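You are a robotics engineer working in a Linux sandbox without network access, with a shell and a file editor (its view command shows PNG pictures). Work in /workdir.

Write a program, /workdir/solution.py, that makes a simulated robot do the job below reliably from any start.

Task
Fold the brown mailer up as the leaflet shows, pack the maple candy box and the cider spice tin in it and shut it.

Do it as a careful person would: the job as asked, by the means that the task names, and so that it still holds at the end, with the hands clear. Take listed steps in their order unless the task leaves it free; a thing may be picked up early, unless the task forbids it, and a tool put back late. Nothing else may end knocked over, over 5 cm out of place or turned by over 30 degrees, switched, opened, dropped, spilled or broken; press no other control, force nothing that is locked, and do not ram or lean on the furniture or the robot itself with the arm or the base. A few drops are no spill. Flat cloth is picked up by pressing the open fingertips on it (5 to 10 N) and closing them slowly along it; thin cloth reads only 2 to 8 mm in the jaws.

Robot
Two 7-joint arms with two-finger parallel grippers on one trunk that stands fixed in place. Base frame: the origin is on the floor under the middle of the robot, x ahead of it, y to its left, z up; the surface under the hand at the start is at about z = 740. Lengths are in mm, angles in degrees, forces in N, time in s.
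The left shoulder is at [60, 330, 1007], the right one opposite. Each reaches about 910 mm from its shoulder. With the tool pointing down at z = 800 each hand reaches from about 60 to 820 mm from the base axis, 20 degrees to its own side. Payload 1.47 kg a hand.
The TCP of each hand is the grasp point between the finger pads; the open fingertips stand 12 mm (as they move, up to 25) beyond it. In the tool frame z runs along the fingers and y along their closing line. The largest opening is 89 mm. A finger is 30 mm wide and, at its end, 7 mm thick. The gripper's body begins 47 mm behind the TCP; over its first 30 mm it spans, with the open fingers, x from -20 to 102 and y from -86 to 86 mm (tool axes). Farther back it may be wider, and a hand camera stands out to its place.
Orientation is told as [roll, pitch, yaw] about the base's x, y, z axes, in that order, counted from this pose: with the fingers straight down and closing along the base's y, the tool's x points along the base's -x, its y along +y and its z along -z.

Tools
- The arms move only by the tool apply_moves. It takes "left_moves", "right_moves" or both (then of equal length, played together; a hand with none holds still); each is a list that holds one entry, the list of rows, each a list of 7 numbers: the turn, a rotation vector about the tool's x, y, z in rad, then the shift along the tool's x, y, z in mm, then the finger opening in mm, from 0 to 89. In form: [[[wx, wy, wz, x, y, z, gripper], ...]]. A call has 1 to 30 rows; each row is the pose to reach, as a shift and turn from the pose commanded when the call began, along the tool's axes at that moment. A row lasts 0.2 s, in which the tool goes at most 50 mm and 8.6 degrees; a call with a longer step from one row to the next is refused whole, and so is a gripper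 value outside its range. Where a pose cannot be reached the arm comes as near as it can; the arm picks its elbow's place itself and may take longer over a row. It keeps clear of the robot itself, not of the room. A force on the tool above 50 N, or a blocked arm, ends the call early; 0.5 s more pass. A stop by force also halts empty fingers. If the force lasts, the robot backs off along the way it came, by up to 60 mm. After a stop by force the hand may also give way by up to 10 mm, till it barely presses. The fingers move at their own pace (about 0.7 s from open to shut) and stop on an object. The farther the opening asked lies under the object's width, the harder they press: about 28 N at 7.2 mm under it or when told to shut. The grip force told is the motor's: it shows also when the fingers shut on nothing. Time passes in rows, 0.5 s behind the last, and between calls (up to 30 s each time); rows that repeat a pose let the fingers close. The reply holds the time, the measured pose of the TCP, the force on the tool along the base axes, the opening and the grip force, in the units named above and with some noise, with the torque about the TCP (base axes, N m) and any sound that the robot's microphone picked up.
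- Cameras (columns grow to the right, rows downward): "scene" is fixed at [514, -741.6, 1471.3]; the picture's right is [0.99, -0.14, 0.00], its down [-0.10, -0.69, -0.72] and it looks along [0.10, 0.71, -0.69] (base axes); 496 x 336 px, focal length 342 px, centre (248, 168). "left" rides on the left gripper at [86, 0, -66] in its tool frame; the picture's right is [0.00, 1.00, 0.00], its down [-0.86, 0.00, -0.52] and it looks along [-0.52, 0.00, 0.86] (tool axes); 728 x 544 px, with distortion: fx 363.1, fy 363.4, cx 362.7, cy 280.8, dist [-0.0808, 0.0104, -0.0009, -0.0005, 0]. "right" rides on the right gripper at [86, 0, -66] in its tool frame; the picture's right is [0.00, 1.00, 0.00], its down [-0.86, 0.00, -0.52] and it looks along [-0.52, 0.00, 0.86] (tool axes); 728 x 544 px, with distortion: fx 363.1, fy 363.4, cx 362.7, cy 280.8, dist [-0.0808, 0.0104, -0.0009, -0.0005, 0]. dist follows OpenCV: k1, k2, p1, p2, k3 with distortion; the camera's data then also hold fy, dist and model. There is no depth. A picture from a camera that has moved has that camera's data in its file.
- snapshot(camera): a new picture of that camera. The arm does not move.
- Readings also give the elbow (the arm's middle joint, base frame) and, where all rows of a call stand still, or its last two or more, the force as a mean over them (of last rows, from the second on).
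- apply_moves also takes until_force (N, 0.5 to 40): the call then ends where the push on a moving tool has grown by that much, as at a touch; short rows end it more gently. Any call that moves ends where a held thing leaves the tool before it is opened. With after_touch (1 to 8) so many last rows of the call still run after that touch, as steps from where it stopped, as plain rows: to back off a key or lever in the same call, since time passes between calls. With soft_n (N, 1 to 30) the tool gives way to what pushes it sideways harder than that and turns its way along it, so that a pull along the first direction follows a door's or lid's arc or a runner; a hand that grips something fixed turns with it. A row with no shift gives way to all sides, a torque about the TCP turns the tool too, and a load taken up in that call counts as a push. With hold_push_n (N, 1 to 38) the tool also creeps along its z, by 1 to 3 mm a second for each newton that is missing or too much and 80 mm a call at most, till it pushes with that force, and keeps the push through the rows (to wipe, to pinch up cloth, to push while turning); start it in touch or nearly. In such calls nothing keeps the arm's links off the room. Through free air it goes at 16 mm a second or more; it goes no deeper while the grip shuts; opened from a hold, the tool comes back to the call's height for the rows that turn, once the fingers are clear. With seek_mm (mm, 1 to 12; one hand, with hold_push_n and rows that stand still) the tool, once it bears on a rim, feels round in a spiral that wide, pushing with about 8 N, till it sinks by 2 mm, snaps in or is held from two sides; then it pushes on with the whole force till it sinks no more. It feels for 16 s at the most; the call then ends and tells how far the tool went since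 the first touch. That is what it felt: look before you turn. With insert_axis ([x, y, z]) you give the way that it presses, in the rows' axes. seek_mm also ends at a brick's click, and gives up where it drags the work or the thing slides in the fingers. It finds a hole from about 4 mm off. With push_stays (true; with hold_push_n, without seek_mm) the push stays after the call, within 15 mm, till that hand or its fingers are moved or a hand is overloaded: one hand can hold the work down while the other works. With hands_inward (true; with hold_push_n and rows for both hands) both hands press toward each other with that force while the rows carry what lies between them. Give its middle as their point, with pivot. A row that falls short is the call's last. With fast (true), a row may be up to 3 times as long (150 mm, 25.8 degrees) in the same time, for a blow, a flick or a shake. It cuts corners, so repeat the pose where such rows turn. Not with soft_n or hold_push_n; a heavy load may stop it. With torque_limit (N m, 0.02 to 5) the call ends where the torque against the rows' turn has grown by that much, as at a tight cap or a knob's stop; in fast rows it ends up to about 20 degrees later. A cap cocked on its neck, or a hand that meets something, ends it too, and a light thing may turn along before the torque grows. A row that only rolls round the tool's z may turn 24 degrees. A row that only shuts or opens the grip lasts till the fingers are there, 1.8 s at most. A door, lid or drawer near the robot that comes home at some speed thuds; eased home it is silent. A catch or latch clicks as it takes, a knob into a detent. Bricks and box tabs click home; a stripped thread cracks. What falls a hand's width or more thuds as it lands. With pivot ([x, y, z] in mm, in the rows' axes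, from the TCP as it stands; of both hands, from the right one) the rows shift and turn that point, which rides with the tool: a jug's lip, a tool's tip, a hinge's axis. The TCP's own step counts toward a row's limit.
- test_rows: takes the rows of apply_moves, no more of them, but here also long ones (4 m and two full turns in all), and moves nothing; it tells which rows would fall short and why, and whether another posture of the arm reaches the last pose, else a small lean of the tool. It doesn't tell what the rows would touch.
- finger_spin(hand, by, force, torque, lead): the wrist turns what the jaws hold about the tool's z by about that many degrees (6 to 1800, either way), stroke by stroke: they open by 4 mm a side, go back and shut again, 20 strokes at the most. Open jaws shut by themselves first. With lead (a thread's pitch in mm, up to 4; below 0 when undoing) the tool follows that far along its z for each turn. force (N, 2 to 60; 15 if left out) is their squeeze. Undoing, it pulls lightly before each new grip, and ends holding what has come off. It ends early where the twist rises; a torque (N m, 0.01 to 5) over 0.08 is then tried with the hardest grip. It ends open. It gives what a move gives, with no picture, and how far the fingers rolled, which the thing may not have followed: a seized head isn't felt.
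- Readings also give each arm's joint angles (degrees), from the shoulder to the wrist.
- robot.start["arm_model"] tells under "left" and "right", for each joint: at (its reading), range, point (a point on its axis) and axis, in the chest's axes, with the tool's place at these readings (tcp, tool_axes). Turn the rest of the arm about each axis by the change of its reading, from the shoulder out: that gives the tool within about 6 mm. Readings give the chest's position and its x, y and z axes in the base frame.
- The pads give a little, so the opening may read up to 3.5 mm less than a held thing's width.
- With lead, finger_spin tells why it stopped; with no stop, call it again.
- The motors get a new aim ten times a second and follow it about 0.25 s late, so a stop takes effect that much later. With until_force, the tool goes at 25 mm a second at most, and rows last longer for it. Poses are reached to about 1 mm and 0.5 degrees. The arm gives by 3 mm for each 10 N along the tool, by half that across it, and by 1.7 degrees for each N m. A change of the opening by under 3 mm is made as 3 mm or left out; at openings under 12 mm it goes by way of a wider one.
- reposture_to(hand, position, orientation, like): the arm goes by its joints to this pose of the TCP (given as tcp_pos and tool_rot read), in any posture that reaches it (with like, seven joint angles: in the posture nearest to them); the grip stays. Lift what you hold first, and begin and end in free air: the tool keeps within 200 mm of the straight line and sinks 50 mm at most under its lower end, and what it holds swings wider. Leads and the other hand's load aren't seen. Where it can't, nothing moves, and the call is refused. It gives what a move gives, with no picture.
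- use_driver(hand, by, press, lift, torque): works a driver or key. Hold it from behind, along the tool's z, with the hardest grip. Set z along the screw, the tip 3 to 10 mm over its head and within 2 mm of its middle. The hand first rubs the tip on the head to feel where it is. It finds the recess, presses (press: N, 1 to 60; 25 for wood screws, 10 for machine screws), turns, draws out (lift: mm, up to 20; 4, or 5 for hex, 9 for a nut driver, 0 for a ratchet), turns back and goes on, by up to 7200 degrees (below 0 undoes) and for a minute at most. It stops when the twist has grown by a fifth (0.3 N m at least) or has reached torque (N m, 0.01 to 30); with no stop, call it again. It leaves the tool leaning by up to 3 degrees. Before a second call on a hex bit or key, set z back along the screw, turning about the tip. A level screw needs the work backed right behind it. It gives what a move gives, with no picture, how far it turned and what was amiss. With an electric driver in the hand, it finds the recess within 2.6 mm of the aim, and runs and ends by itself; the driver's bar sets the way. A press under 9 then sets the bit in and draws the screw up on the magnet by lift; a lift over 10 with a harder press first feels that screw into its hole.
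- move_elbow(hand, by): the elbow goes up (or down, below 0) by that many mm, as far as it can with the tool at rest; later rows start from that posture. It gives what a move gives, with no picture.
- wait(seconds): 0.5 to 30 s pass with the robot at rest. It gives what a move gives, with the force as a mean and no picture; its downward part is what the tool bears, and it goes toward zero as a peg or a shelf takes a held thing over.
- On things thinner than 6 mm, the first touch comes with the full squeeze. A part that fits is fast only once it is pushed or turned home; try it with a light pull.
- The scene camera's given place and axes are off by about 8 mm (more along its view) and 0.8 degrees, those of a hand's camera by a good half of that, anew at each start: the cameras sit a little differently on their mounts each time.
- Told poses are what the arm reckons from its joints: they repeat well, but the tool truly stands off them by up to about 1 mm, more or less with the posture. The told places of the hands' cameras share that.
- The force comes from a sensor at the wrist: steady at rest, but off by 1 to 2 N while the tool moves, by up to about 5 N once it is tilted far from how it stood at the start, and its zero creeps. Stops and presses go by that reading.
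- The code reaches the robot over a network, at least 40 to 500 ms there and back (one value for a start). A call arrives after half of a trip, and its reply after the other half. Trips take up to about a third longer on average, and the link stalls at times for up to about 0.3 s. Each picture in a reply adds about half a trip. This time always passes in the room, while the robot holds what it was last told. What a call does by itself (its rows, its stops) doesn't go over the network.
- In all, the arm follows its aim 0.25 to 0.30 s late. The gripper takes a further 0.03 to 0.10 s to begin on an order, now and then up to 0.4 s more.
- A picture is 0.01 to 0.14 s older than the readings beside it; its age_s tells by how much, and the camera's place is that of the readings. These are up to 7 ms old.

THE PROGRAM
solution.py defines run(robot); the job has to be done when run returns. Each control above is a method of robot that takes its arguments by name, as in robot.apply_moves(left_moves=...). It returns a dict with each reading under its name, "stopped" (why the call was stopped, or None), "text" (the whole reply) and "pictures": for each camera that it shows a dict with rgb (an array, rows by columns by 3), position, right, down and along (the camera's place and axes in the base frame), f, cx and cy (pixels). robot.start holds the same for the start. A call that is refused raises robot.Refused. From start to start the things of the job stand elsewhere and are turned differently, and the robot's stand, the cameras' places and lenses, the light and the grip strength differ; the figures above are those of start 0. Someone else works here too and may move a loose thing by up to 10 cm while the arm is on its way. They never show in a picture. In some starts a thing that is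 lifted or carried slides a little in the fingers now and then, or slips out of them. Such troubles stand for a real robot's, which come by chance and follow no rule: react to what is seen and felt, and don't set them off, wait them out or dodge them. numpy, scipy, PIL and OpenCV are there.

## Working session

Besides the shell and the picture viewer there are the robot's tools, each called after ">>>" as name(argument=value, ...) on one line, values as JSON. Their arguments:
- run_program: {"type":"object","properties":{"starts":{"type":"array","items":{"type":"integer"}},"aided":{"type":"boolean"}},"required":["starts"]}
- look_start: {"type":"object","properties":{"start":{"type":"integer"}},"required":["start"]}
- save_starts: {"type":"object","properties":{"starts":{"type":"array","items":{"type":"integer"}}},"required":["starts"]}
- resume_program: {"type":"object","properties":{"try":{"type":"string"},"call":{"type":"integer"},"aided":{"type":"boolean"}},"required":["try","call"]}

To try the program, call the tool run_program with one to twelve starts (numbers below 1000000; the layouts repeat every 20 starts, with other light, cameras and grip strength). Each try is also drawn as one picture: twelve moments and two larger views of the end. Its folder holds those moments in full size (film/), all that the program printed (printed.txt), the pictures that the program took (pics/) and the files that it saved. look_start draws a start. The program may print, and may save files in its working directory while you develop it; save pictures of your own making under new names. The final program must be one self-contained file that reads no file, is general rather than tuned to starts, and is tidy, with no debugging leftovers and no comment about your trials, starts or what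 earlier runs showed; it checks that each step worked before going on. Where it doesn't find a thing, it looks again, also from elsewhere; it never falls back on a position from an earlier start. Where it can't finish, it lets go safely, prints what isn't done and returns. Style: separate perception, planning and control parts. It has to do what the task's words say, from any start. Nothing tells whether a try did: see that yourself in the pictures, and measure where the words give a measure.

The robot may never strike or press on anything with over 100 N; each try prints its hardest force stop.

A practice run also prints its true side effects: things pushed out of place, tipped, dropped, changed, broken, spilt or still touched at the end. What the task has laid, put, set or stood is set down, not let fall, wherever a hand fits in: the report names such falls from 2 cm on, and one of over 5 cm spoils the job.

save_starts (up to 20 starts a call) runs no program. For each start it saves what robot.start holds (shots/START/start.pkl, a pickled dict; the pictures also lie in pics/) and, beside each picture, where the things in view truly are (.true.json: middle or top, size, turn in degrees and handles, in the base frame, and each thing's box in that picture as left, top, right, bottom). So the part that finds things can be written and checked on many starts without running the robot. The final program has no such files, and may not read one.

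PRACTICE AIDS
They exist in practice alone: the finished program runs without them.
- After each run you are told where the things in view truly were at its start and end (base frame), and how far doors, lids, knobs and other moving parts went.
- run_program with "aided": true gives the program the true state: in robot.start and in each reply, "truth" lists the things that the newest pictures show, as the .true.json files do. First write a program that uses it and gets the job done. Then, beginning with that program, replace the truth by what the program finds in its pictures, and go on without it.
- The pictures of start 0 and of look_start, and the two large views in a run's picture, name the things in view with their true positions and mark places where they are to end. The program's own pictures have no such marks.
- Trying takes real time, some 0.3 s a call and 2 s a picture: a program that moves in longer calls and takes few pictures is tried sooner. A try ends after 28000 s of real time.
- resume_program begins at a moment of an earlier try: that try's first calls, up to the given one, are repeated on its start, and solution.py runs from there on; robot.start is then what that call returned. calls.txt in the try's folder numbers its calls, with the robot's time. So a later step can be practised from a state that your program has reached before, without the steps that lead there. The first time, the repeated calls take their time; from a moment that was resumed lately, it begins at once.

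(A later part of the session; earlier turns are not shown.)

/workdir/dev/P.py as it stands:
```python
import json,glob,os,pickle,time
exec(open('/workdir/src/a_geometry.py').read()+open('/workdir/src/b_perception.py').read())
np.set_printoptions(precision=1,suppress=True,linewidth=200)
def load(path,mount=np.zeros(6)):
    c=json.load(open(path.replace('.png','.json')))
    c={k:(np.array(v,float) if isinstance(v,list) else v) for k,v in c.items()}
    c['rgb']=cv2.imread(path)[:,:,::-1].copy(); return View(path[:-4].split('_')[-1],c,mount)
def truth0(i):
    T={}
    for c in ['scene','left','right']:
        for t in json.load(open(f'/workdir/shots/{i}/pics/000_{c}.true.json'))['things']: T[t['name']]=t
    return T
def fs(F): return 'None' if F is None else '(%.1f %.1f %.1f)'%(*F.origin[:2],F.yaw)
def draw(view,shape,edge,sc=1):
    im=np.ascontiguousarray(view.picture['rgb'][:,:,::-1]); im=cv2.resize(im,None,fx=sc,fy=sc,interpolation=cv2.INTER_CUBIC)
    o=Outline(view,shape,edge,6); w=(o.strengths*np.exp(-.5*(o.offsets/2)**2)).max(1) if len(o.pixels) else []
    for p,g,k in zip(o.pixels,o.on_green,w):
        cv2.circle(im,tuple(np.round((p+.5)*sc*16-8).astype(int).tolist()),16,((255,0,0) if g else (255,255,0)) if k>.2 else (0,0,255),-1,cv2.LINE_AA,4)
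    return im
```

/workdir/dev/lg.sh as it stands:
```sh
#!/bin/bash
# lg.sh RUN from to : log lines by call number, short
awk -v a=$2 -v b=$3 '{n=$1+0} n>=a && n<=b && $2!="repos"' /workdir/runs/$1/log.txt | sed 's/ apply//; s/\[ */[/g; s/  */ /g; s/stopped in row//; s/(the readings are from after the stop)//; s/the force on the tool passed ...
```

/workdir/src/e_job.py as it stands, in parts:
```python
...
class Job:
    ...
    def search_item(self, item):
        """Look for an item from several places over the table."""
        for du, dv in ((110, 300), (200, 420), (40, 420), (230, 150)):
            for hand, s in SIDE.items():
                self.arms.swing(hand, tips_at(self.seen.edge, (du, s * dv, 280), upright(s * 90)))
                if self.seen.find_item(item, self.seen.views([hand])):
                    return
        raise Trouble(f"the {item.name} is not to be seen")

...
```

>>> run_program(starts=[19,0,2,7,9,14], aided=true)

```text
start 19: the program ran to its end; ended at 656 s after 327 calls; force stops 0; side effects: none; picture: runs/051_start19/film.png
truly, at the start (base frame, mm): brown mailer middle [547.0, -119.0, 741.0], turned -103.0 degrees; maple candy box middle [527.0, 227.0, 748.0], turned 145.0 degrees; brown mailer inside top [551.0, -120.0, 743.0], turned -103.0 degrees; cider spice tin middle [549.0, -376.0, 748.0], turned -167.0 degrees; brown mailer left front ear middle [493.0, 15.0, 741.0], turned to -0.0 degrees (shut 90.0, open 0.0); brown mailer left inner wall middle [589.0, 70.0, 741.0], turned to 0.0 degrees (shut 90.0, open 0.0); brown mailer left wall top middle [582.0, 38.0, 741.0], turned to 0.0 degrees (shut 90.0, open 0.0); brown mailer left outer wall middle [575.0, 6.0, 741.0], turned to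 -0.0 degrees (shut 90.0, open 0.0); brown mailer front wall middle [466.0, -101.0, 741.0], turned to 0.0 degrees (shut 90.0, open 0.0); brown mailer right front ear middle [441.0, -217.0, 741.0], turned to -0.0 degrees (shut 90.0, open 0.0); brown mailer left back ear middle [653.0, -21.0, 741.0], turned to 0.0 degrees (shut 90.0, open 0.0); brown mailer right outer wall middle [519.0, -244.0, 741.0], turned to -0.0 degrees (shut 90.0, open 0.0); brown mailer right wall top middle [512.0, -276.0, 741.0], turned to 0.0 degrees (shut 90.0, open 0.0); brown mailer right inner wall middle [505.0, -307.0, 741.0], turned to 0.0 degrees (shut 90.0, open 0.0); brown mailer back wall middle [629.0, -137.0, 741.0], turned to -0.0 degrees (shut 90.0, open 0.0); brown mailer right back ear middle [602.0, -253.0, 741.0], turned to 0.0 degrees (shut 90.0, open 0.0)
truly, at the end (base frame, mm): brown mailer middle [468.0, -20.0, 741.0], turned -91.0 degrees; brown mailer right wall top middle [467.0, -115.0, 800.0], turned to 90.7 degrees (shut 90.0, open 0.0); brown mailer left wall top middle [469.0, 75.0, 801.0], turned to 87.6 degrees (shut 90.0, open 0.0); brown mailer right lid wing middle [467.0, -105.0, 777.0], turned to 96.6 degrees (shut 90.0, open 0.0); brown mailer left lid wing middle [470.0, 64.0, 777.0], turned to 96.9 degrees (shut 90.0, open 0.0); brown mailer right outer wall middle [467.0, -119.0, 771.0], turned to 89.5 degrees (shut 90.0, open 0.0); brown mailer left outer wall middle [469.0, 78.0, 771.0], turned to 89.5 degrees (shut 90.0, open 0.0); brown mailer right inner wall middle [467.0, -112.0, 771.0], turned to 88.6 degrees (shut 90.0, open 0.0); brown mailer left inner wall middle [469.0, 71.0, 772.0], turned to 91.7 degrees (shut 90.0, open 0.0);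 brown mailer right front ear middle [436.0, -115.0, 770.0], turned to 89.5 degrees (shut 90.0, open 0.0); brown mailer left front ear middle [439.0, 75.0, 770.0], turned to 89.5 degrees (shut 90.0, open 0.0); brown mailer lid middle [468.0, -20.0, 798.0], turned to 91.2 degrees (shut 90.0, open 0.0); brown mailer front wall middle [413.0, -20.0, 771.0], turned to 89.2 degrees (shut 90.0, open 0.0); brown mailer tuck flap middle [417.0, -20.0, 770.0], turned to 88.3 degrees (shut 90.0, open 0.0); brown mailer back wall middle [521.0, -21.0, 771.0], turned to 91.1 degrees (shut 90.0, open 0.0)
truly, parts that move: brown mailer left front ear turns from 90 (shut) to 0 (open) degrees: -0 at the start, -0 to 157.3 on the way, 89.5 at the end; brown mailer left inner wall turns from 90 (shut) to 0 (open) degrees: 0 at the start, 0 to 98.9 on the way, 91.7 at the end; brown mailer left wall top turns from 90 (shut) to 0 (open) degrees: 0 at the start, 0 to 98.1 on the way, 87.6 at the end; brown mailer left outer wall turns from 90 (shut) to 0 (open) degrees: -0 at the start, -0 to 89.9 on the way, 89.5 at the end; brown mailer front wall turns from 90 (shut) to 0 (open) degrees: 0 at the start, -1 to 131.6 on the way, 89.2 at the end; brown mailer right front ear turns from 90 (shut) to 0 (open) degrees: -0 at the start, -0 to 164.2 on the way, 89.5 at the end; brown mailer left back ear turns from 90 (shut) to 0 (open) degrees: 0 at the start, 0 to 150.9 on the way, 89.5 at the end; brown mailer right outer wall turns from 90 (shut) to 0 (open) degrees: -0 at the start, -0 to 90.5 on the way, 89.5 at the end
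  cal True [ 545.9 -118.6  -12.7] [-1.5  0.4 -0. ] edge [391.2   0.   -0.1]
  34 MOVED brown [-2.  0.  7.] to [420.0, -12.0, 749.0]
  106 fit q0.82 ev133 ALT [417.5 -10.8  -2.7] e[-1.4  0.2 -0.2] FW78/78 BW76/75
  121 fit q0.88 ev106 ALT [416.8 -10.9  -2.8] e[-1.3  0.3  0. ] BW88/88 FW91/92
  NOTE 247 ['stopped in row 6 (left hand): the held thing left the tool']
Trying to pack the maple candy box: the load slipped out of the left hand.
END 327 655.6

start 0: the program ran to its end; ended at 632 s after 294 calls; force stops 0; side effects: none; picture: runs/051_start0/film.png
truly, at the start (base frame, mm): brown mailer middle [600.0, -109.0, 741.0], turned -91.0 degrees; maple candy box middle [568.0, 284.0, 748.0], turned -34.0 degrees; brown mailer inside top [604.0, -109.0, 743.0], turned -91.0 degrees; cider spice tin middle [582.0, -384.0, 748.0], turned -41.0 degrees; brown mailer right front ear middle [516.0, -226.0, 741.0], turned to -0.0 degrees (shut 90.0, open 0.0); brown mailer right inner wall middle [597.0, -302.0, 741.0], turned to 0.0 degrees (shut 90.0, open 0.0); brown mailer right wall top middle [597.0, -270.0, 741.0], turned to 0.0 degrees (shut 90.0, open 0.0); brown mailer right outer wall middle [598.0, -237.0, 741.0], turned to -0.0 degrees (shut 90.0, open 0.0); brown mailer front wall middle [517.0, -108.0, 741.0], turned to 0.0 degrees (shut 90.0, open 0.0); brown mailer right back ear middle [680.0, -229.0, 741.0], turned to 0.0 degrees (shut 90.0, open 0.0); brown mailer back wall middle [684.0, -111.0, 741.0], turned to -0.0 degrees (shut 90.0, open 0.0); brown mailer left front ear middle [520.0, 11.0, 741.0], turned to -0.0 degrees (shut 90.0, open 0.0); brown mailer right lid wing middle [764.0, -221.0, 741.0], turned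 to 0.0 degrees (shut 90.0, open 0.0); brown mailer left inner wall middle [604.0, 84.0, 741.0], turned to 0.0 degrees (shut 90.0, open 0.0); brown mailer left wall top middle [603.0, 52.0, 741.0], turned to 0.0 degrees (shut 90.0, open 0.0); brown mailer left outer wall middle [603.0, 19.0, 741.0], turned to -0.0 degrees (shut 90.0, open 0.0)
truly, at the end (base frame, mm): brown mailer middle [518.0, -21.0, 741.0], turned -91.0 degrees; brown mailer left wall top middle [520.0, 74.0, 801.0], turned to 86.0 degrees (shut 90.0, open 0.0); brown mailer right wall top middle [517.0, -116.0, 801.0], turned to 90.4 degrees (shut 90.0, open 0.0); brown mailer left lid wing middle [521.0, 64.0, 777.0], turned to 95.6 degrees (shut 90.0, open 0.0); brown mailer right lid wing middle [518.0, -106.0, 777.0], turned to 95.7 degrees (shut 90.0, open 0.0); brown mailer left outer wall middle [520.0, 77.0, 771.0], turned to 89.5 degrees (shut 90.0, open 0.0); brown mailer right outer wall middle [517.0, -120.0, 771.0], turned to 89.5 degrees (shut 90.0, open 0.0); brown mailer left inner wall middle [520.0, 70.0, 772.0], turned to 93.3 degrees (shut 90.0, open 0.0); brown mailer right inner wall middle [517.0, -112.0, 771.0], turned to 88.9 degrees (shut 90.0, open 0.0); brown mailer left front ear middle [489.0, 75.0, 770.0], turned to 89.5 degrees (shut 90.0, open 0.0); brown mailer right front ear middle [486.0, -116.0, 770.0], turned to 89.5 degrees (shut 90.0, open 0.0); brown mailer lid middle [519.0, -21.0, 798.0], turned to 91.2 degrees (shut 90.0, open 0.0); brown mailer tuck flap middle [467.0, -20.0, 770.0], turned to 88.3 degrees (shut 90.0, open 0.0); brown mailer front wall middle [464.0, -20.0, 771.0], turned to 89.2 degrees (shut 90.0, open 0.0); brown mailer back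 wall middle [572.0, -22.0, 771.0], turned to 91.1 degrees (shut 90.0, open 0.0)
truly, parts that move: brown mailer right front ear turns from 90 (shut) to 0 (open) degrees: -0 at the start, -0 to 162.9 on the way, 89.5 at the end; brown mailer right inner wall turns from 90 (shut) to 0 (open) degrees: 0 at the start, 0 to 98.9 on the way, 88.9 at the end; brown mailer right wall top turns from 90 (shut) to 0 (open) degrees: 0 at the start, 0 to 98.2 on the way, 90.4 at the end; brown mailer right outer wall turns from 90 (shut) to 0 (open) degrees: -0 at the start, -0 to 90.5 on the way, 89.5 at the end; brown mailer front wall turns from 90 (shut) to 0 (open) degrees: 0 at the start, -0.9 to 130.7 on the way, 89.2 at the end; brown mailer right back ear turns from 90 (shut) to 0 (open) degrees: 0 at the start, 0 to 151.8 on the way, 89.5 at the end; brown mailer back wall turns from 90 (shut) to 0 (open) degrees: -0 at the start, -0.2 to 130 on the way, 91.1 at the end; brown mailer left front ear turns from 90 (shut) to 0 (open) degrees: -0 at the start, -0 to 157.5 on the way, 89.5 at the end
  cal True [ 599.9 -110.1   -1.4] [-0.1 -1.1 -0.3] edge [442.4   0.   -0.3]
  24 MOVED brown [-2.  0.  7.] to [469.0, -13.0, 749.0]
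  292 fit q0.92 ev656 ALT [518.3 -20.6  -1.1] e[ 0.   0.4 -0.1] LID91 TF85
END 294 631.6

start 2: the program ran to its end; ended at 805 s after 358 calls; force stops 0; side effects: none; picture: runs/051_start2/film.png
truly, at the start (base frame, mm): brown mailer middle [551.0, -70.0, 741.0], turned -101.0 degrees; maple candy box middle [539.0, 315.0, 748.0], turned -125.0 degrees; brown mailer inside top [555.0, -71.0, 743.0], turned -101.0 degrees; cider spice tin middle [528.0, -388.0, 748.0], turned -126.0 degrees; brown mailer right inner wall middle [513.0, -260.0, 741.0], turned to 0.0 degrees (shut 90.0, open 0.0); brown mailer right wall top middle [520.0, -228.0, 741.0], turned to 0.0 degrees (shut 90.0, open 0.0); brown mailer right outer wall middle [526.0, -196.0, 741.0], turned to -0.0 degrees (shut 90.0, open 0.0); brown mailer right front ear middle [447.0, -171.0, 741.0], turned to -0.0 degrees (shut 90.0, open 0.0); brown mailer right back ear middle [608.0, -203.0, 741.0], turned to 0.0 degrees (shut 90.0, open 0.0); brown mailer left front ear middle [494.0, 62.0, 741.0], turned to -0.0 degrees (shut 90.0, open 0.0); brown mailer left wall top middle [583.0, 87.0, 741.0], turned to 0.0 degrees (shut 90.0, open 0.0); brown mailer left inner wall middle [589.0, 119.0, 741.0], turned to 0.0 degrees (shut 90.0, open 0.0); brown mailer left outer wall middle [576.0, 55.0, 741.0], turned to -0.0 degrees (shut 90.0, open 0.0); brown mailer front wall middle [470.0, -54.0, 741.0], turned to 0.0 degrees (shut 90.0, open 0.0); brown mailer right lid wing middle [693.0, -209.0, 741.0], turned to 0.0 degrees (shut 90.0, open 0.0); brown mailer back wall middle [633.0, -87.0, 741.0], turned to -0.0 degrees (shut 90.0, open 0.0)
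truly, at the end (base frame, mm): brown mailer middle [466.0, -20.0, 741.0], turned -91.0 degrees; brown mailer right wall top middle [463.0, -115.0, 801.0], turned to 89.3 degrees (shut 90.0, open 0.0); brown mailer left wall top middle [468.0, 75.0, 801.0], turned to 87.7 degrees (shut 90.0, open 0.0); brown mailer right lid wing middle [464.0, -104.0, 778.0], turned to 98.2 degrees (shut 90.0, open 0.0); brown mailer left lid wing middle [468.0, 64.0, 778.0], turned to 98.8 degrees (shut 90.0, open 0.0); brown mailer right outer wall middle [463.0, -118.0, 771.0], turned to 89.5 degrees (shut 90.0, open 0.0); brown mailer left outer wall middle [468.0, 79.0, 771.0], turned to 89.5 degrees (shut 90.0, open 0.0); brown mailer right inner wall middle [463.0, -111.0, 772.0], turned to 90.0 degrees (shut 90.0, open 0.0); brown mailer left inner wall middle [468.0, 72.0, 772.0], turned to 91.6 degrees (shut 90.0, open 0.0); brown mailer right front ear middle [433.0, -114.0, 770.0], turned to 89.5 degrees (shut 90.0, open 0.0); brown mailer left front ear middle [437.0, 76.0, 770.0], turned to 89.5 degrees (shut 90.0, open 0.0); brown mailer lid middle [466.0, -20.0, 799.0], turned to 90.5 degrees (shut 90.0, open 0.0); brown mailer tuck flap middle [414.0, -19.0, 771.0], turned to 89.0 degrees (shut 90.0, open 0.0); brown mailer front wall middle [411.0, -18.0, 771.0], turned to 89.2 degrees (shut 90.0, open 0.0); brown mailer back wall middle [519.0, -21.0, 771.0], turned to 91.1 degrees (shut 90.0, open 0.0)
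truly, parts that move: brown mailer right inner wall turns from 90 (shut) to 0 (open) degrees: 0 at the start, 0 to 99.2 on the way, 90 at the end; brown mailer right wall top turns from 90 (shut) to 0 (open) degrees: 0 at the start, 0 to 97.8 on the way, 89.3 at the end; brown mailer right outer wall turns from 90 (shut) to 0 (open) degrees: -0 at the start, -0 to 90.5 on the way, 89.5 at the end; brown mailer right front ear turns from 90 (shut) to 0 (open) degrees: -0 at the start, -0 to 163.3 on the way, 89.5 at the end; brown mailer right back ear turns from 90 (shut) to 0 (open) degrees: 0 at the start, 0 to 152.2 on the way, 89.5 at the end; brown mailer left front ear turns from 90 (shut) to 0 (open) degrees: -0 at the start, -0 to 157.2 on the way, 89.5 at the end; brown mailer left wall top turns from 90 (shut) to 0 (open) degrees: 0 at the start, 0 to 98.2 on the way, 87.7 at the end; brown mailer left inner wall turns from 90 (shut) to 0 (open) degrees: 0 at the start, 0 to 99.3 on the way, 91.6 at the end
  cal True [550.2 -70.4 -11.4] [-1. -0. -0.] edge [391.5   0.   -0.1]
  223 fit q0.92 ev340 ALT [470.5 -22.5  -0.5] e[-0.5 -1.1 -0.4] RW73
Trying to bend the lid's right wing: the right wing stands at only 73 degrees.
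  229 fit q0.86 ev531 [468.8 -20.1  -0.3] e[-0.9  0.2 -0.3] LW99/99 RW76/98
  270 maple None
  273 maple None
  276 maple None
  278 maple None
  280 maple None
  282 maple None
  284 maple None
  286 maple None
END 358 804.7

start 7: the program ran to its end; ended at 708 s after 319 calls; force stops 0; side effects: none; picture: runs/051_start7/film.png
truly, at the start (base frame, mm): brown mailer middle [581.0, -79.0, 741.0], turned -113.0 degrees; maple candy box middle [533.0, 194.0, 748.0], turned 167.0 degrees; brown mailer inside top [585.0, -81.0, 743.0], turned -113.0 degrees; cider spice tin middle [530.0, -454.0, 748.0], turned 59.0 degrees; brown mailer right inner wall middle [505.0, -257.0, 741.0], turned to 0.0 degrees (shut 90.0, open 0.0); brown mailer right wall top middle [518.0, -227.0, 741.0], turned to 0.0 degrees (shut 90.0, open 0.0); brown mailer right back ear middle [610.0, -220.0, 741.0], turned to 0.0 degrees (shut 90.0, open 0.0); brown mailer right outer wall middle [531.0, -197.0, 741.0], turned to -0.0 degrees (shut 90.0, open 0.0); brown mailer right lid wing middle [691.0, -244.0, 741.0], turned to 0.0 degrees (shut 90.0, open 0.0); brown mailer right front ear middle [459.0, -156.0, 741.0], turned to -0.0 degrees (shut 90.0, open 0.0); brown mailer back wall middle [658.0, -112.0, 741.0], turned to -0.0 degrees (shut 90.0, open 0.0); brown mailer lid middle [733.0, -144.0, 741.0], turned to -0.0 degrees (shut 90.0, open 0.0); brown mailer front wall middle [505.0, -46.0, 741.0], turned to 0.0 degrees (shut 90.0, open 0.0); brown mailer left front ear middle [552.0, 62.0, 741.0], turned to -0.0 degrees (shut 90.0, open 0.0); brown mailer tuck flap middle [805.0, -175.0, 741.0], turned to -0.0 degrees (shut 90.0, open 0.0);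 brown mailer left outer wall middle [631.0, 39.0, 741.0], turned to -0.0 degrees (shut 90.0, open 0.0)
truly, at the end (base frame, mm): brown mailer middle [465.0, -21.0, 741.0], turned -91.0 degrees; brown mailer left wall top middle [467.0, 74.0, 801.0], turned to 88.3 degrees (shut 90.0, open 0.0); brown mailer right wall top middle [464.0, -116.0, 801.0], turned to 87.0 degrees (shut 90.0, open 0.0); brown mailer left lid wing middle [467.0, 63.0, 779.0], turned to 96.9 degrees (shut 90.0, open 0.0); brown mailer right lid wing middle [464.0, -105.0, 779.0], turned to 97.9 degrees (shut 90.0, open 0.0); brown mailer left outer wall middle [467.0, 77.0, 771.0], turned to 89.5 degrees (shut 90.0, open 0.0); brown mailer right outer wall middle [464.0, -120.0, 771.0], turned to 89.5 degrees (shut 90.0, open 0.0); brown mailer left inner wall middle [467.0, 70.0, 772.0], turned to 91.0 degrees (shut 90.0, open 0.0); brown mailer right inner wall middle [464.0, -112.0, 772.0], turned to 92.3 degrees (shut 90.0, open 0.0); brown mailer right front ear middle [434.0, -116.0, 770.0], turned to 89.5 degrees (shut 90.0, open 0.0); brown mailer left front ear middle [436.0, 74.0, 770.0], turned to 89.5 degrees (shut 90.0, open 0.0); brown mailer lid middle [466.0, -21.0, 800.0], turned to 89.5 degrees (shut 90.0, open 0.0); brown mailer tuck flap middle [414.0, -20.0, 773.0], turned to 90.1 degrees (shut 90.0, open 0.0); brown mailer front wall middle [411.0, -20.0, 771.0], turned to 89.2 degrees (shut 90.0, open 0.0); brown mailer back wall middle [519.0, -22.0, 771.0], turned to 91.1 degrees (shut 90.0, open 0.0)
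truly, parts that move: brown mailer right inner wall turns from 90 (shut) to 0 (open) degrees: 0 at the start, 0 to 102.8 on the way, 92.3 at the end; brown mailer right wall top turns from 90 (shut) to 0 (open) degrees: 0 at the start, 0 to 97.8 on the way, 87 at the end; brown mailer right back ear turns from 90 (shut) to 0 (open) degrees: 0 at the start, 0 to 150.6 on the way, 89.5 at the end; brown mailer right outer wall turns from 90 (shut) to 0 (open) degrees: -0 at the start, -0 to 90.5 on the way, 89.5 at the end; brown mailer right lid wing turns from 90 (shut) to 0 (open) degrees: 0 at the start, 0 to 164.6 on the way, 97.9 at the end; brown mailer right front ear turns from 90 (shut) to 0 (open) degrees: -0 at the start, -0 to 161.8 on the way, 89.5 at the end; brown mailer back wall turns from 90 (shut) to 0 (open) degrees: -0 at the start, -0.4 to 130.2 on the way, 91.1 at the end; brown mailer lid turns from 90 (shut) to 0 (open) degrees: -0 at the start, -92.1 to 89.5 on the way, 89.5 at the end
  cal True [579.7 -79.7 -23.2] [-1.5 -0.7 -0.1] edge [390.8   0.   -0.1]
  48 MOVED brown [-2.  0.  7.] to [419.0, -12.0, 749.0]
  317 fit q0.88 ev597 ALT [463.5 -20.9  -0.7] e[-1.8  0.1  0.3] TF90/90 LID91/90
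END 319 707.9

start 9: the program ran to its end; ended at 686 s after 317 calls; force stops 0; side effects: none; picture: runs/051_start9/film.png
truly, at the start (base frame, mm): brown mailer middle [606.0, -49.0, 741.0], turned -72.0 degrees; maple candy box middle [577.0, 345.0, 748.0], turned 55.0 degrees; brown mailer inside top [610.0, -48.0, 743.0], turned -72.0 degrees; cider spice tin middle [612.0, -355.0, 748.0], turned -67.0 degrees; brown mailer right front ear middle [565.0, -187.0, 741.0], turned to -0.0 degrees (shut 90.0, open 0.0); brown mailer front wall middle [527.0, -75.0, 741.0], turned to 0.0 degrees (shut 90.0, open 0.0); brown mailer left inner wall middle [547.0, 135.0, 741.0], turned to 0.0 degrees (shut 90.0, open 0.0); brown mailer left front ear middle [492.0, 39.0, 741.0], turned to -0.0 degrees (shut 90.0, open 0.0); brown mailer left wall top middle [557.0, 104.0, 741.0], turned to 0.0 degrees (shut 90.0, open 0.0); brown mailer left outer wall middle [567.0, 73.0, 741.0], turned to -0.0 degrees (shut 90.0, open 0.0); brown mailer right outer wall middle [646.0, -171.0, 741.0], turned to -0.0 degrees (shut 90.0, open 0.0); brown mailer right wall top middle [656.0, -202.0, 741.0], turned to 0.0 degrees (shut 90.0, open 0.0); brown mailer left back ear middle [648.0, 89.0, 741.0], turned to 0.0 degrees (shut 90.0, open 0.0); brown mailer right inner wall middle [666.0, -233.0, 741.0], turned to 0.0 degrees (shut 90.0, open 0.0); brown mailer right back ear middle [721.0, -137.0, 741.0], turned to 0.0 degrees (shut 90.0, open 0.0); brown mailer back wall middle [686.0, -23.0, 741.0], turned to -0.0 degrees (shut 90.0, open 0.0)
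truly, at the end (base frame, mm): brown mailer middle [517.0, -20.0, 741.0], turned -91.0 degrees; brown mailer right wall top middle [515.0, -116.0, 801.0], turned to 88.3 degrees (shut 90.0, open 0.0); brown mailer left wall top middle [518.0, 75.0, 801.0], turned to 88.5 degrees (shut 90.0, open 0.0); brown mailer right lid wing middle [516.0, -105.0, 777.0], turned to 97.0 degrees (shut 90.0, open 0.0); brown mailer left lid wing middle [519.0, 64.0, 777.0], turned to 97.4 degrees (shut 90.0, open 0.0); brown mailer right outer wall middle [515.0, -119.0, 771.0], turned to 89.5 degrees (shut 90.0, open 0.0); brown mailer left outer wall middle [518.0, 78.0, 771.0], turned to 89.5 degrees (shut 90.0, open 0.0); brown mailer right inner wall middle [515.0, -112.0, 772.0], turned to 91.0 degrees (shut 90.0, open 0.0); brown mailer left inner wall middle [518.0, 71.0, 772.0], turned to 90.8 degrees (shut 90.0, open 0.0); brown mailer right front ear middle [485.0, -115.0, 770.0], turned to 89.5 degrees (shut 90.0, open 0.0); brown mailer left front ear middle [488.0, 75.0, 770.0], turned to 89.5 degrees (shut 90.0, open 0.0); brown mailer lid middle [517.0, -20.0, 798.0], turned to 91.2 degrees (shut 90.0, open 0.0); brown mailer tuck flap middle [465.0, -20.0, 770.0], turned to 88.4 degrees (shut 90.0, open 0.0); brown mailer front wall middle [462.0, -20.0, 771.0], turned to 89.2 degrees (shut 90.0, open 0.0); brown mailer back wall middle [570.0, -21.0, 771.0], turned to 91.1 degrees (shut 90.0, open 0.0)
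truly, parts that move: brown mailer right front ear turns from 90 (shut) to 0 (open) degrees: -0 at the start, -0.6 to 162.4 on the way, 89.5 at the end; brown mailer front wall turns from 90 (shut) to 0 (open) degrees: 0 at the start, -1.1 to 132.6 on the way, 89.2 at the end; brown mailer left inner wall turns from 90 (shut) to 0 (open) degrees: 0 at the start, 0 to 98.9 on the way, 90.8 at the end; brown mailer left front ear turns from 90 (shut) to 0 (open) degrees: -0 at the start, -0 to 158.2 on the way, 89.5 at the end; brown mailer left wall top turns from 90 (shut) to 0 (open) degrees: 0 at the start, 0 to 98.4 on the way, 88.5 at the end; brown mailer left outer wall turns from 90 (shut) to 0 (open) degrees: -0 at the start, -0 to 89.7 on the way, 89.5 at the end; brown mailer right outer wall turns from 90 (shut) to 0 (open) degrees: -0 at the start, -0 to 90.5 on the way, 89.5 at the end; brown mailer right wall top turns from 90 (shut) to 0 (open) degrees: 0 at the start, 0 to 88.5 on the way, 88.3 at the end
  cal True [606.7 -49.4  18. ] [ 0.3 -0.6 -0.2] edge [442.5   0.    0.1]
  34 MOVED brown [-2.  0.  7.] to [470.0, -11.0, 749.0]
  270 cider None
  315 fit q0.89 ev621 ALT [517.3 -19.4  -0.8] e[0.6 1.  0.2] TF84 LID92
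END 317 686.2

start 14: the program ran to its end; ended at 692 s after 309 calls; force stops 0; side effects: none; picture: runs/051_start14/film.png
truly, at the start (base frame, mm): brown mailer middle [599.0, 40.0, 741.0], turned -78.0 degrees; maple candy box middle [619.0, 353.0, 748.0], turned -48.0 degrees; brown mailer inside top [603.0, 41.0, 743.0], turned -78.0 degrees; cider spice tin middle [581.0, -337.0, 748.0], turned 55.0 degrees; brown mailer left front ear middle [495.0, 140.0, 741.0], turned to -0.0 degrees (shut 90.0, open 0.0); brown mailer left wall top middle [567.0, 198.0, 741.0], turned to 0.0 degrees (shut 90.0, open 0.0); brown mailer left inner wall middle [560.0, 229.0, 741.0], turned to 0.0 degrees (shut 90.0, open 0.0); brown mailer left outer wall middle [573.0, 166.0, 741.0], turned to -0.0 degrees (shut 90.0, open 0.0); brown mailer front wall middle [517.0, 23.0, 741.0], turned to 0.0 degrees (shut 90.0, open 0.0); brown mailer left back ear middle [656.0, 173.0, 741.0], turned to 0.0 degrees (shut 90.0, open 0.0); brown mailer back wall middle [681.0, 57.0, 741.0], turned to -0.0 degrees (shut 90.0, open 0.0); brown mailer right front ear middle [542.0, -93.0, 741.0], turned to -0.0 degrees (shut 90.0, open 0.0); brown mailer left lid wing middle [740.0, 180.0, 741.0], turned to 0.0 degrees (shut 90.0, open 0.0); brown mailer right outer wall middle [625.0, -85.0, 741.0], turned to -0.0 degrees (shut 90.0, open 0.0); brown mailer lid middle [761.0, 73.0, 741.0], turned to -0.0 degrees (shut 90.0, open 0.0); brown mailer right wall top middle [631.0, -117.0, 741.0], turned to 0.0 degrees (shut 90.0, open 0.0)
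truly, at the end (base frame, mm): brown mailer middle [517.0, -21.0, 741.0], turned -91.0 degrees; brown mailer left wall top middle [518.0, 74.0, 801.0], turned to 85.6 degrees (shut 90.0, open 0.0); brown mailer right wall top middle [516.0, -116.0, 801.0], turned to 88.2 degrees (shut 90.0, open 0.0); brown mailer left lid wing middle [519.0, 63.0, 777.0], turned to 98.8 degrees (shut 90.0, open 0.0); brown mailer right lid wing middle [517.0, -104.0, 777.0], turned to 100.0 degrees (shut 90.0, open 0.0); brown mailer left outer wall middle [518.0, 77.0, 771.0], turned to 89.5 degrees (shut 90.0, open 0.0); brown mailer right outer wall middle [516.0, -120.0, 771.0], turned to 89.5 degrees (shut 90.0, open 0.0); brown mailer left inner wall middle [518.0, 70.0, 772.0], turned to 93.7 degrees (shut 90.0, open 0.0); brown mailer right inner wall middle [516.0, -113.0, 772.0], turned to 91.1 degrees (shut 90.0, open 0.0); brown mailer left front ear middle [487.0, 74.0, 770.0], turned to 89.5 degrees (shut 90.0, open 0.0); brown mailer right front ear middle [485.0, -116.0, 770.0], turned to 89.5 degrees (shut 90.0, open 0.0); brown mailer lid middle [517.0, -21.0, 799.0], turned to 90.9 degrees (shut 90.0, open 0.0); brown mailer tuck flap middle [465.0, -21.0, 771.0], turned to 88.6 degrees (shut 90.0, open 0.0); brown mailer front wall middle [462.0, -21.0, 771.0], turned to 89.2 degrees (shut 90.0, open 0.0); brown mailer back wall middle [570.0, -22.0, 771.0], turned to 91.1 degrees (shut 90.0, open 0.0)
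truly, parts that move: brown mailer left front ear turns from 90 (shut) to 0 (open) degrees: -0 at the start, -0 to 156.5 on the way, 89.5 at the end; brown mailer left wall top turns from 90 (shut) to 0 (open) degrees: 0 at the start, 0 to 98.1 on the way, 85.6 at the end; brown mailer left inner wall turns from 90 (shut) to 0 (open) degrees: 0 at the start, 0 to 97.7 on the way, 93.7 at the end; brown mailer left outer wall turns from 90 (shut) to 0 (open) degrees: -0 at the start, -0 to 90 on the way, 89.5 at the end; brown mailer front wall turns from 90 (shut) to 0 (open) degrees: 0 at the start, -1 to 132 on the way, 89.2 at the end; brown mailer left back ear turns from 90 (shut) to 0 (open) degrees: 0 at the start, 0 to 151.1 on the way, 89.5 at the end; brown mailer back wall turns from 90 (shut) to 0 (open) degrees: -0 at the start, -0.3 to 128.3 on the way, 91.1 at the end; brown mailer right front ear turns from 90 (shut) to 0 (open) degrees: -0 at the start, -0 to 160 on the way, 89.5 at the end
  cal True [599.1  40.4  11.5] [ 0.1  0.4 -0.3] edge [442.1   0.   -0. ]
  34 MOVED brown [-2.  0.  7.] to [470.0, -9.0, 749.0]
  307 fit q0.92 ev668 ALT [516.1 -19.9  -0.8] e[-0.9  1.1  0.2] TF85 LID91
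END 309 691.4
```

```bash
cd /workdir; dev/lg.sh 051_start2 262 305 170; ls runs/051_start2/pics | sed -n '1,200p' | tr '\n' ' ' | cut -c1-2500
```

```text
 263 fit q0.85 ev622 [467.5 -19.4 -0.2] e[-1.2 -0. -0.2]
 263 packed maple False [70.1 334.6 8. ]
265 l[70.3 333.9 157.8] F[0.4 0.9 0.3] w84.0 FW90 BW90 LID-56 TF64 LT88 LW99 RFE90 RBE90 RO90 RT89 RI90 RW98
 266 maple [0.4 -0.7 -0.5]
267 l[70.6 335.1 78.8] F[0.4 1.2 0.7] w84.0 FW90 LID-56 TF64 LBE90 LT88 LW99 RFE90 RBE90 RO90 RT89 RI90 RW98
 268 maple [0.2 -0.2 -0.2]
 269 MOVED maple [-10. -59. 0.] to [529.0, 256.0, 748.0]
269 l[70.6 336. 35.9] F[0.4 1.1 0.4] w84.0 FW90 LID-56 TF64 LBE90 LO90 LT88 RFE90 RBE90 RO90 RT89 RI90 RW98
 270 MOVED maple [-5. -34. 0.] to [524.0, 222.0, 748.0]
 270 maple None
271 l[70.2 335.2 130.8] F[0.2 1.1 0.5] w84.0 FW90 BW90 LID-56 TF64 LT88 LW99 RFE90 RBE90 RO90 RT89 RI90 RW98
272 l[69.6 335.4 157.6] F[0.5 1.3 0.4] w84.0 FW90 BW90 LID-56 TF64 LT88 LW99 RFE90 RBE90 RO90 RT89 RI90 RW98
 273 maple None
275 l[33.2 319. 280. ] F[0.4 1. 0.6] w0.0 FW90 BW90 LID-56 TF64 LT88 LW99 RFE90 RBE90 RO90 RT89 RI90 RW98
 276 maple None
 278 maple None
 280 maple None
 282 maple None
 284 maple None
 286 maple None
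 288 maple [1.1 0.6 0.1]
290 l[57. 241.5 157.9] F[-0.1 0.9 0.3] w83.6 FW90 BW90 LID-56 TF64 LFE90 LBE90 LO90 LT88 LI92 LW99 RI90 RW98
 291 maple [0.1 0.3 -0.4]
292 l[55. 242.4 77.3] F[0.3 1. 0.2] w83.6 FW90 BW90 LID-56 TF64 LFE90 LBE90 LO90 LT88 LI92 LW99 RI90 RW98
 293 maple [0.2 0.1 0.1]
294 l[55.4 242. 35. ] F[-0.1 0.8 0.2] w83.6 FW90 BW90 LID-56 TF64 LFE90 LBE90 LO90 LT88 LI92 LW99 RI90 RW98
 295 maple [-0.3 0.2 -0.2]
296 l[55.4 241.8 35.3] F[0.3 0.9 0.3] w83.6 FW90 BW90 LID-56 TF64 LFE90 LBE90 LO90 LT88 LI92 LW99 RI90 RW98
297 l[54.6 242.4 12.4] F[0.1 1.2 0.4] w83.6 FW90 BW90 LID-56 TF64 LFE90 LBE90 LO90 LT88 LI92 LW99 RI90 RW98
298 l[54.6 242.4 4.8] F[0.5 1.1 0.1] w54.0 FW90 BW90 LID-56 TF64 LFE90 LBE90 LO90 LT88 LI92 LW99 RI90 RW98
 299 MOVED maple [-53. -242. 40.] to [470.0, -19.0, 788.0]
299 l[2.2 0.5 44.3] F[0.4 0.9 -0.7] w54.0 FW90 BW90 LID-56 LFE90 LBE90 LO90 LT88 LI92 RFE90 RBE90 RO90 RI90
 300 MOVED maple [0. 0. -27.] to [470.0, -19.0, 761.0]
300 l[2.6 0.4 17.4] F[0.1 1.2 -0.2] w54.0 FW90 BW90 LID-56 LFE90 LBE90 LO90 LT88 LI92 RFE90 RBE90 RO90 RI90
 301 MOVED maple [0. 0. -10.] to [470.0, -19.0, 751.0]
301 l[2.6 0.4 18.8] F[0.1 1.1 0.5] w60.5 FW90 BW90 LID-56 LFE90 LBE90 LO90 LT88 LI92 RFE90 RBE90 RO90 RI90
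302 l[1.9 1.1 130.5] F[0.3 1.2 0.1] w60.5 FW90 BW90 LID-56 TF64 LBE90 LO90 LT88 LI92 LW99 RO90 RI90 RW98
304 l[-9.6 154.8 199.8] F[0.1 0.6 -0.2] w0.0 FW90 BW90 LID-56 TF64 LFE90 LBE90 LO90 LT88 LI92 LW99 RI90 RW98
000_left.json 000_left.png 000_right.json 000_right.png 000_scene.json 000_scene.png 006_left.json 006_left.png 007_right.json 007_right.png 012_left.json 012_left.png 013_right.json 013_right.png 018_left.json 018_left.png 019_right.json 019_right.png 024_left.json 024_left.png 025_right.json 025_right.png 030_left.json 030_left.png 031_right.json 031_right.png 036_left.json 036_left.png 037_right.json 037_right.png 057_left.json 057_left.png 058_right.json 058_right.png 070_left.json 070_left.png 071_right.json 071_right.png 080_left.json 080_left.png 081_right.json 081_right.png 094_left.json 094_left.png 096_right.json 096_right.png 106_left.json 106_left.png 107_right.json 107_right.png 112_left.json 112_left.png 113_right.json 113_right.png 126_left.json 126_left.png 127_right.json 127_right.png 134_left.json 134_left.png 135_right.json 135_right.png 143_left.json 143_left.png 144_right.json 144_right.png 155_left.json 155_left.png 156_right.json 156_right.png 177_left.json 177_left.png 178_right.json 178_right.png 181_left.json 181_left.png 183_right.json 183_right.png 190_left.json 190_left.png 191_right.json 191_right.png 199_left.json 199_left.png 200_right.json 200_right.png 216_left.json 216_left.png 217_right.json 217_right.png 224_left.json 224_left.png 225_right.json 225_right.png 233_left.json 233_left.png 234_right.json 234_right.png 243_left.json 243_left.png 244_right.json 244_right.png 253_left.json 253_left.png 254_right.json 254_right.png 263_left.json 263_left.png 264_right.json 264_right.png 270_left.json 270_left.png 271_right.json 271_right.png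 278_left.json 278_left.png 279_right.json 279_right.png 288_left.json 288_left.png 289_right.json 289_right.png 302_left.json 302_left.png 303_right.json 303_right.png 306_left.json 306_left.png 307_right.json 307_right.png 310_left.json 310_left.png 312_left.json 312_left.png 314_left.json 314_left.png 318_left.json 318_left.png 321_left.json 321_left.png 323_right.json 323_right.png 325_left.json 325_left.png 327_right.json 327_right.png 329_left.json 329_left.png 331_right.json 331_right.png 333_left.json 333_left.png 336_left.json 336_left.png 338_left.json 338_left.png 340_left.json 340_left.png 352_left.json 352_left.png 353_right.json 353_right.png 356_left.json 356_left.png 357_right.json 357_right.png 360_right.json 360_right.png 362_right.json 362_right.png 364_right.json 364_right.png 376_left.json 376_left.png 377_right.json 377_right.png 386_left.json 386_left.png 387_right.jso
```

View /workdir/runs/051_start2/film.png

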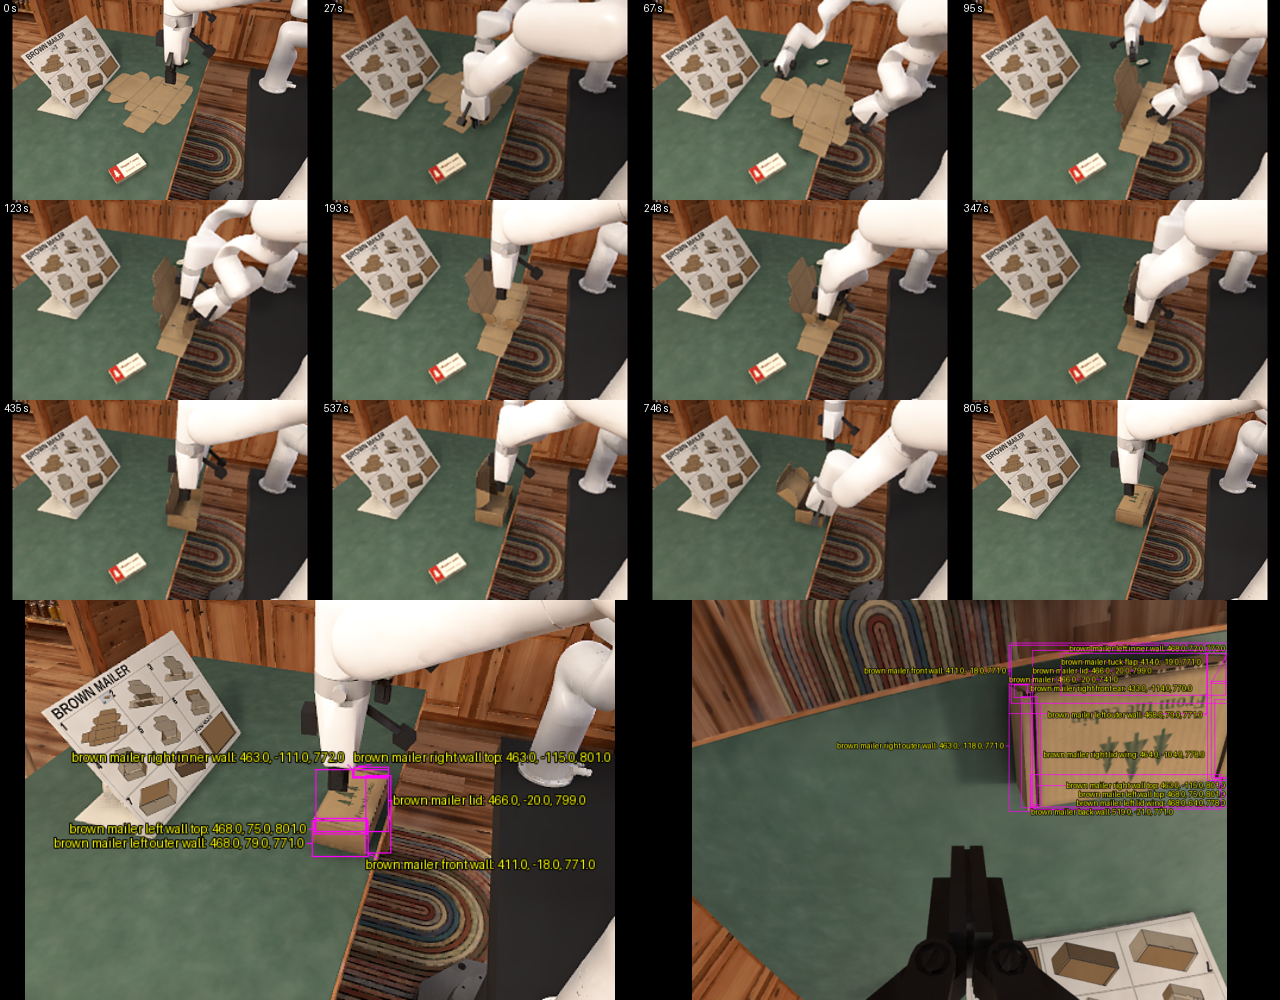

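```bash
cd /workdir; cat dev/sheet.py; ls runs/051_start2/pics | grep png | tr '\n' ' ' | cut -c900-1400; python3 - <<'E'
from PIL import Image
import glob
fs=[f'runs/051_start2/pics/{n}.png' for n in ('314_left','318_left','321_left','325_left','329_left','333_left')]
ims=[Image.open(f).resize((485,362)) for f in fs]
S=Image.new('RGB',(485*3,362*2))
for i,im in enumerate(ims): S.paste(im,(485*(i%3),362*(i//3)))
S.save('pics/a.png')
E
```

```text
import sys,glob,os
from PIL import Image, ImageDraw
# usage: sheet.py [run|last] cols scale [filter...]  
run=sys.argv[1]
if run=='last': run=sorted(glob.glob('/workdir/runs/*'))[-1]
else: run=glob.glob('/workdir/runs/'+run+'*')[0]
cols=int(sys.argv[2]); sc=float(sys.argv[3])
fs=[f for f in sorted(glob.glob(run+'/pics/*.png')) if not os.path.basename(f).startswith('000_')]
if len(sys.argv)>4:
    a=sys.argv[4]
    if ':' in a:
        i,j=a.split(':'); fs=fs[int(i) if i else None:int(j) if j else None]
    else: fs=[f for f in fs if any(k in os.path.basename(f) for k in sys.argv[4:])]
w,h=int(728*sc),int(544*sc)
W=Image.new('RGB',(w*cols,h*((len(fs)+cols-1)//cols)))
for k,f in enumerate(fs):
    im=Image.open(f).convert('RGB')
    if 'scene' in f: im=im.resize((w,int(w*336/496)),Image.LANCZOS)
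    else: im=im.resize((w,h),Image.LANCZOS)
    ImageDraw.Draw(im).text((4,4),os.path.basename(f)[:-4],fill=(255,255,0))
    W.paste(im,(w*(k%cols),h*(k//cols)))
W.save('/workdir/pics/a.png'); print(run,len(fs),W.size)
.png 314_left.png 318_left.png 321_left.png 323_right.png 325_left.png 327_right.png 329_left.png 331_right.png 333_left.png 336_left.png 338_left.png 340_left.png 352_left.png 353_right.png 356_left.png 357_right.png 360_right.png 362_right.png 364_right.png 376_left.png 377_right.png 386_left.png 387_right.png 404_left.png 405_right.png 
```

View /workdir/pics/a.png

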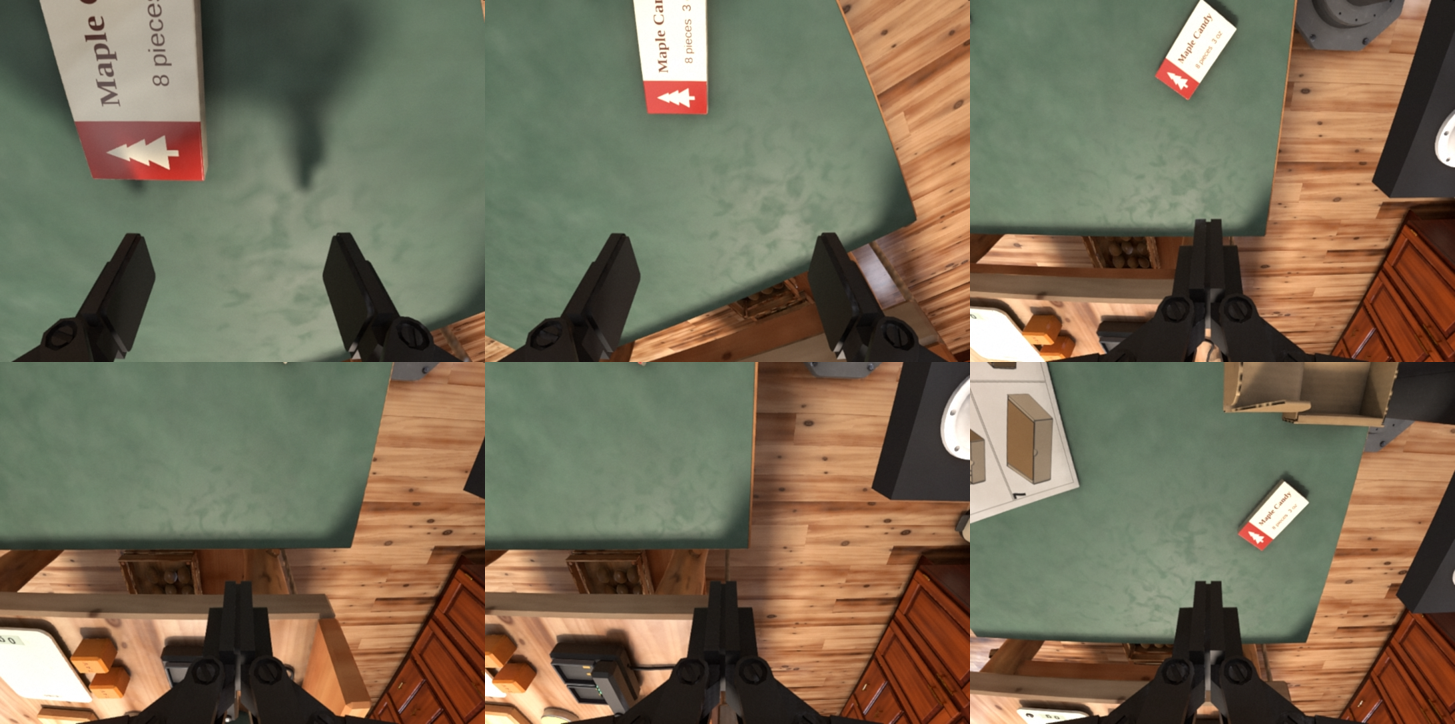

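```bash
cd /workdir; python3 - <<'E'
import re
p='src/e_job.py'; s=open(p).read()
s=s.replace("((110, 300), (200, 420), (40, 420), (230, 150))","((130, 180), (130, 290), (230, 150), (60, 380))")
open(p,'w').write(s)
E
cat dev/fits.py; grep -E "fit" runs/051_start2/log.txt | tail -14 | cut -c1-150; for r in runs/051_*; do grep -E "fit.* (RW|LW)" $r/log.txt | sed 's/\[.*\]//' | tr '\n' ';'; echo; done
```

```text
"""offline access to the logged fits of a run"""
from P import *
def fits(run):
    d=glob.glob(f'/workdir/runs/{run}*')[0]; F=pickle.load(open(d+'/fits.pkl','rb')); idx=[]
    for j in sorted(glob.glob(d+'/pics/*.json')):
        if 'true' in j: continue
        idx.append((j,np.array(json.load(open(j))['position'])))
    k=0
    for f in F:
        f['paths']=[]
        for cam,pos in f['pos']:
            c=[i for i,(j,p) in enumerate(idx) if cam in os.path.basename(j) and np.abs(p-pos).max()<.06]
            c2=[i for i in c if i>=k]; i=(c2 or c[::-1])[0]; k=i+1; f['paths'].append(idx[i][0].replace('.json','.png'))
    return F
def views_of(f): return [load(p,f['mounts'][c]) for p,(c,_) in zip(f['paths'],f['pos'])]
def fr(a): return Frame(a[0],a[1],740,a[2])
if __name__=='__main__':
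    import sys
    F=fits(sys.argv[1]); ims=[]
    for n in sys.argv[2].split(','):
        f=[f for f in F if f['n']==int(n)][0]; sh=Shape(fr(f['true']),{**f['fit'][1],**f['ta']}) if len(sys.argv)>3 and sys.argv[3]=='t' else Shape(fr(f['fit'][0]),f['fit'][1])
        ims.append(np.hstack(([draw(v,sh,fr(f['edge'])) for v in views_of(f)]+[np.zeros((544,728,3),np.uint8)])[:2]))
    im=np.vstack(ims)
    if len(ims)>2: im=cv2.resize(im,None,fx=.75,fy=.75,interpolation=cv2.INTER_AREA)
    cv2.imwrite('/workdir/pics/a.png',im)
  195 fit q0.82 ev297 [471.3 -19.5  -0.4] e[-0.9  0.9 -0.1]
  204 fit q0.82 ev366 [470.8 -19.9  -0.3] e[-1.   0.7  0. ] LW99
  214 fit q0.91 ev333 [470.6 -22.5  -0.4] e[-0.4 -1.2  0.1]
  223 fit q0.92 ev340 ALT [470.5 -22.5  -0.5] e[-0.5 -1.1 -0.4] RW73
  229 fit q0.86 ev531 [468.8 -20.1  -0.3] e[-0.9  0.2 -0.3] LW99/99 RW76/98
  237 fit q0.83 ev276 [469.5 -21.3  -0.5] e[-0.3 -0.9 -0.1]
  246 fit q0.91 ev355 [469.5 -21.3  -0.4] e[-0.3 -0.9 -0. ] RW100
  259 fit q0.86 ev622 [467.4 -19.4  -0.2] e[-1.3 -0.1 -0.2] TF65 LID-54
  263 fit q0.85 ev622 [467.5 -19.4  -0.2] e[-1.2 -0.  -0.2]
  307 fit q0.85 ev497 [467.6 -19.2  -0.3] e[-1.2  0.2  0.1]
  311 fit q0.85 ev526 [467.4 -19.4  -0.2] e[-1.3 -0.  -0.2]
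  330 fit q0.86 ev461 [467.4 -19.4  -0.2] e[-1.4 -0.   0.1]
  339 fit q0.87 ev465 [467.3 -19.   -0.3] e[-1.5  0.4  0. ]
  356 fit q0.90 ev617 [464.8 -19.   -1.4] e[-0.9  1.  -0.4] TF90 LID92
  188 fit q0.80 ev299  LW96;  207 fit q0.69 ev73  RW99;
  203 fit q0.83 ev273  LW102;  213 fit q0.84 ev236  LW102/99;  222 fit q0.84 ev271  RW101 LW102/99;
  200 fit q0.79 ev321  LW97;  219 fit q0.85 ev237  RW97;  253 fit q0.87 ev643  TF65 LID-55 LW97/97 RW98/97;
  204 fit q0.82 ev366  LW99;  223 fit q0.92 ev340 ALT  RW73;  229 fit q0.86 ev531  LW99/99 RW76/98;  246 fit q0.91 ev355  RW100;
  213 fit q0.87 ev387  LW96;  232 fit q0.85 ev360  RW98;
  204 fit q0.85 ev380  LW97;  223 fit q0.84 ev365  RW97;
```

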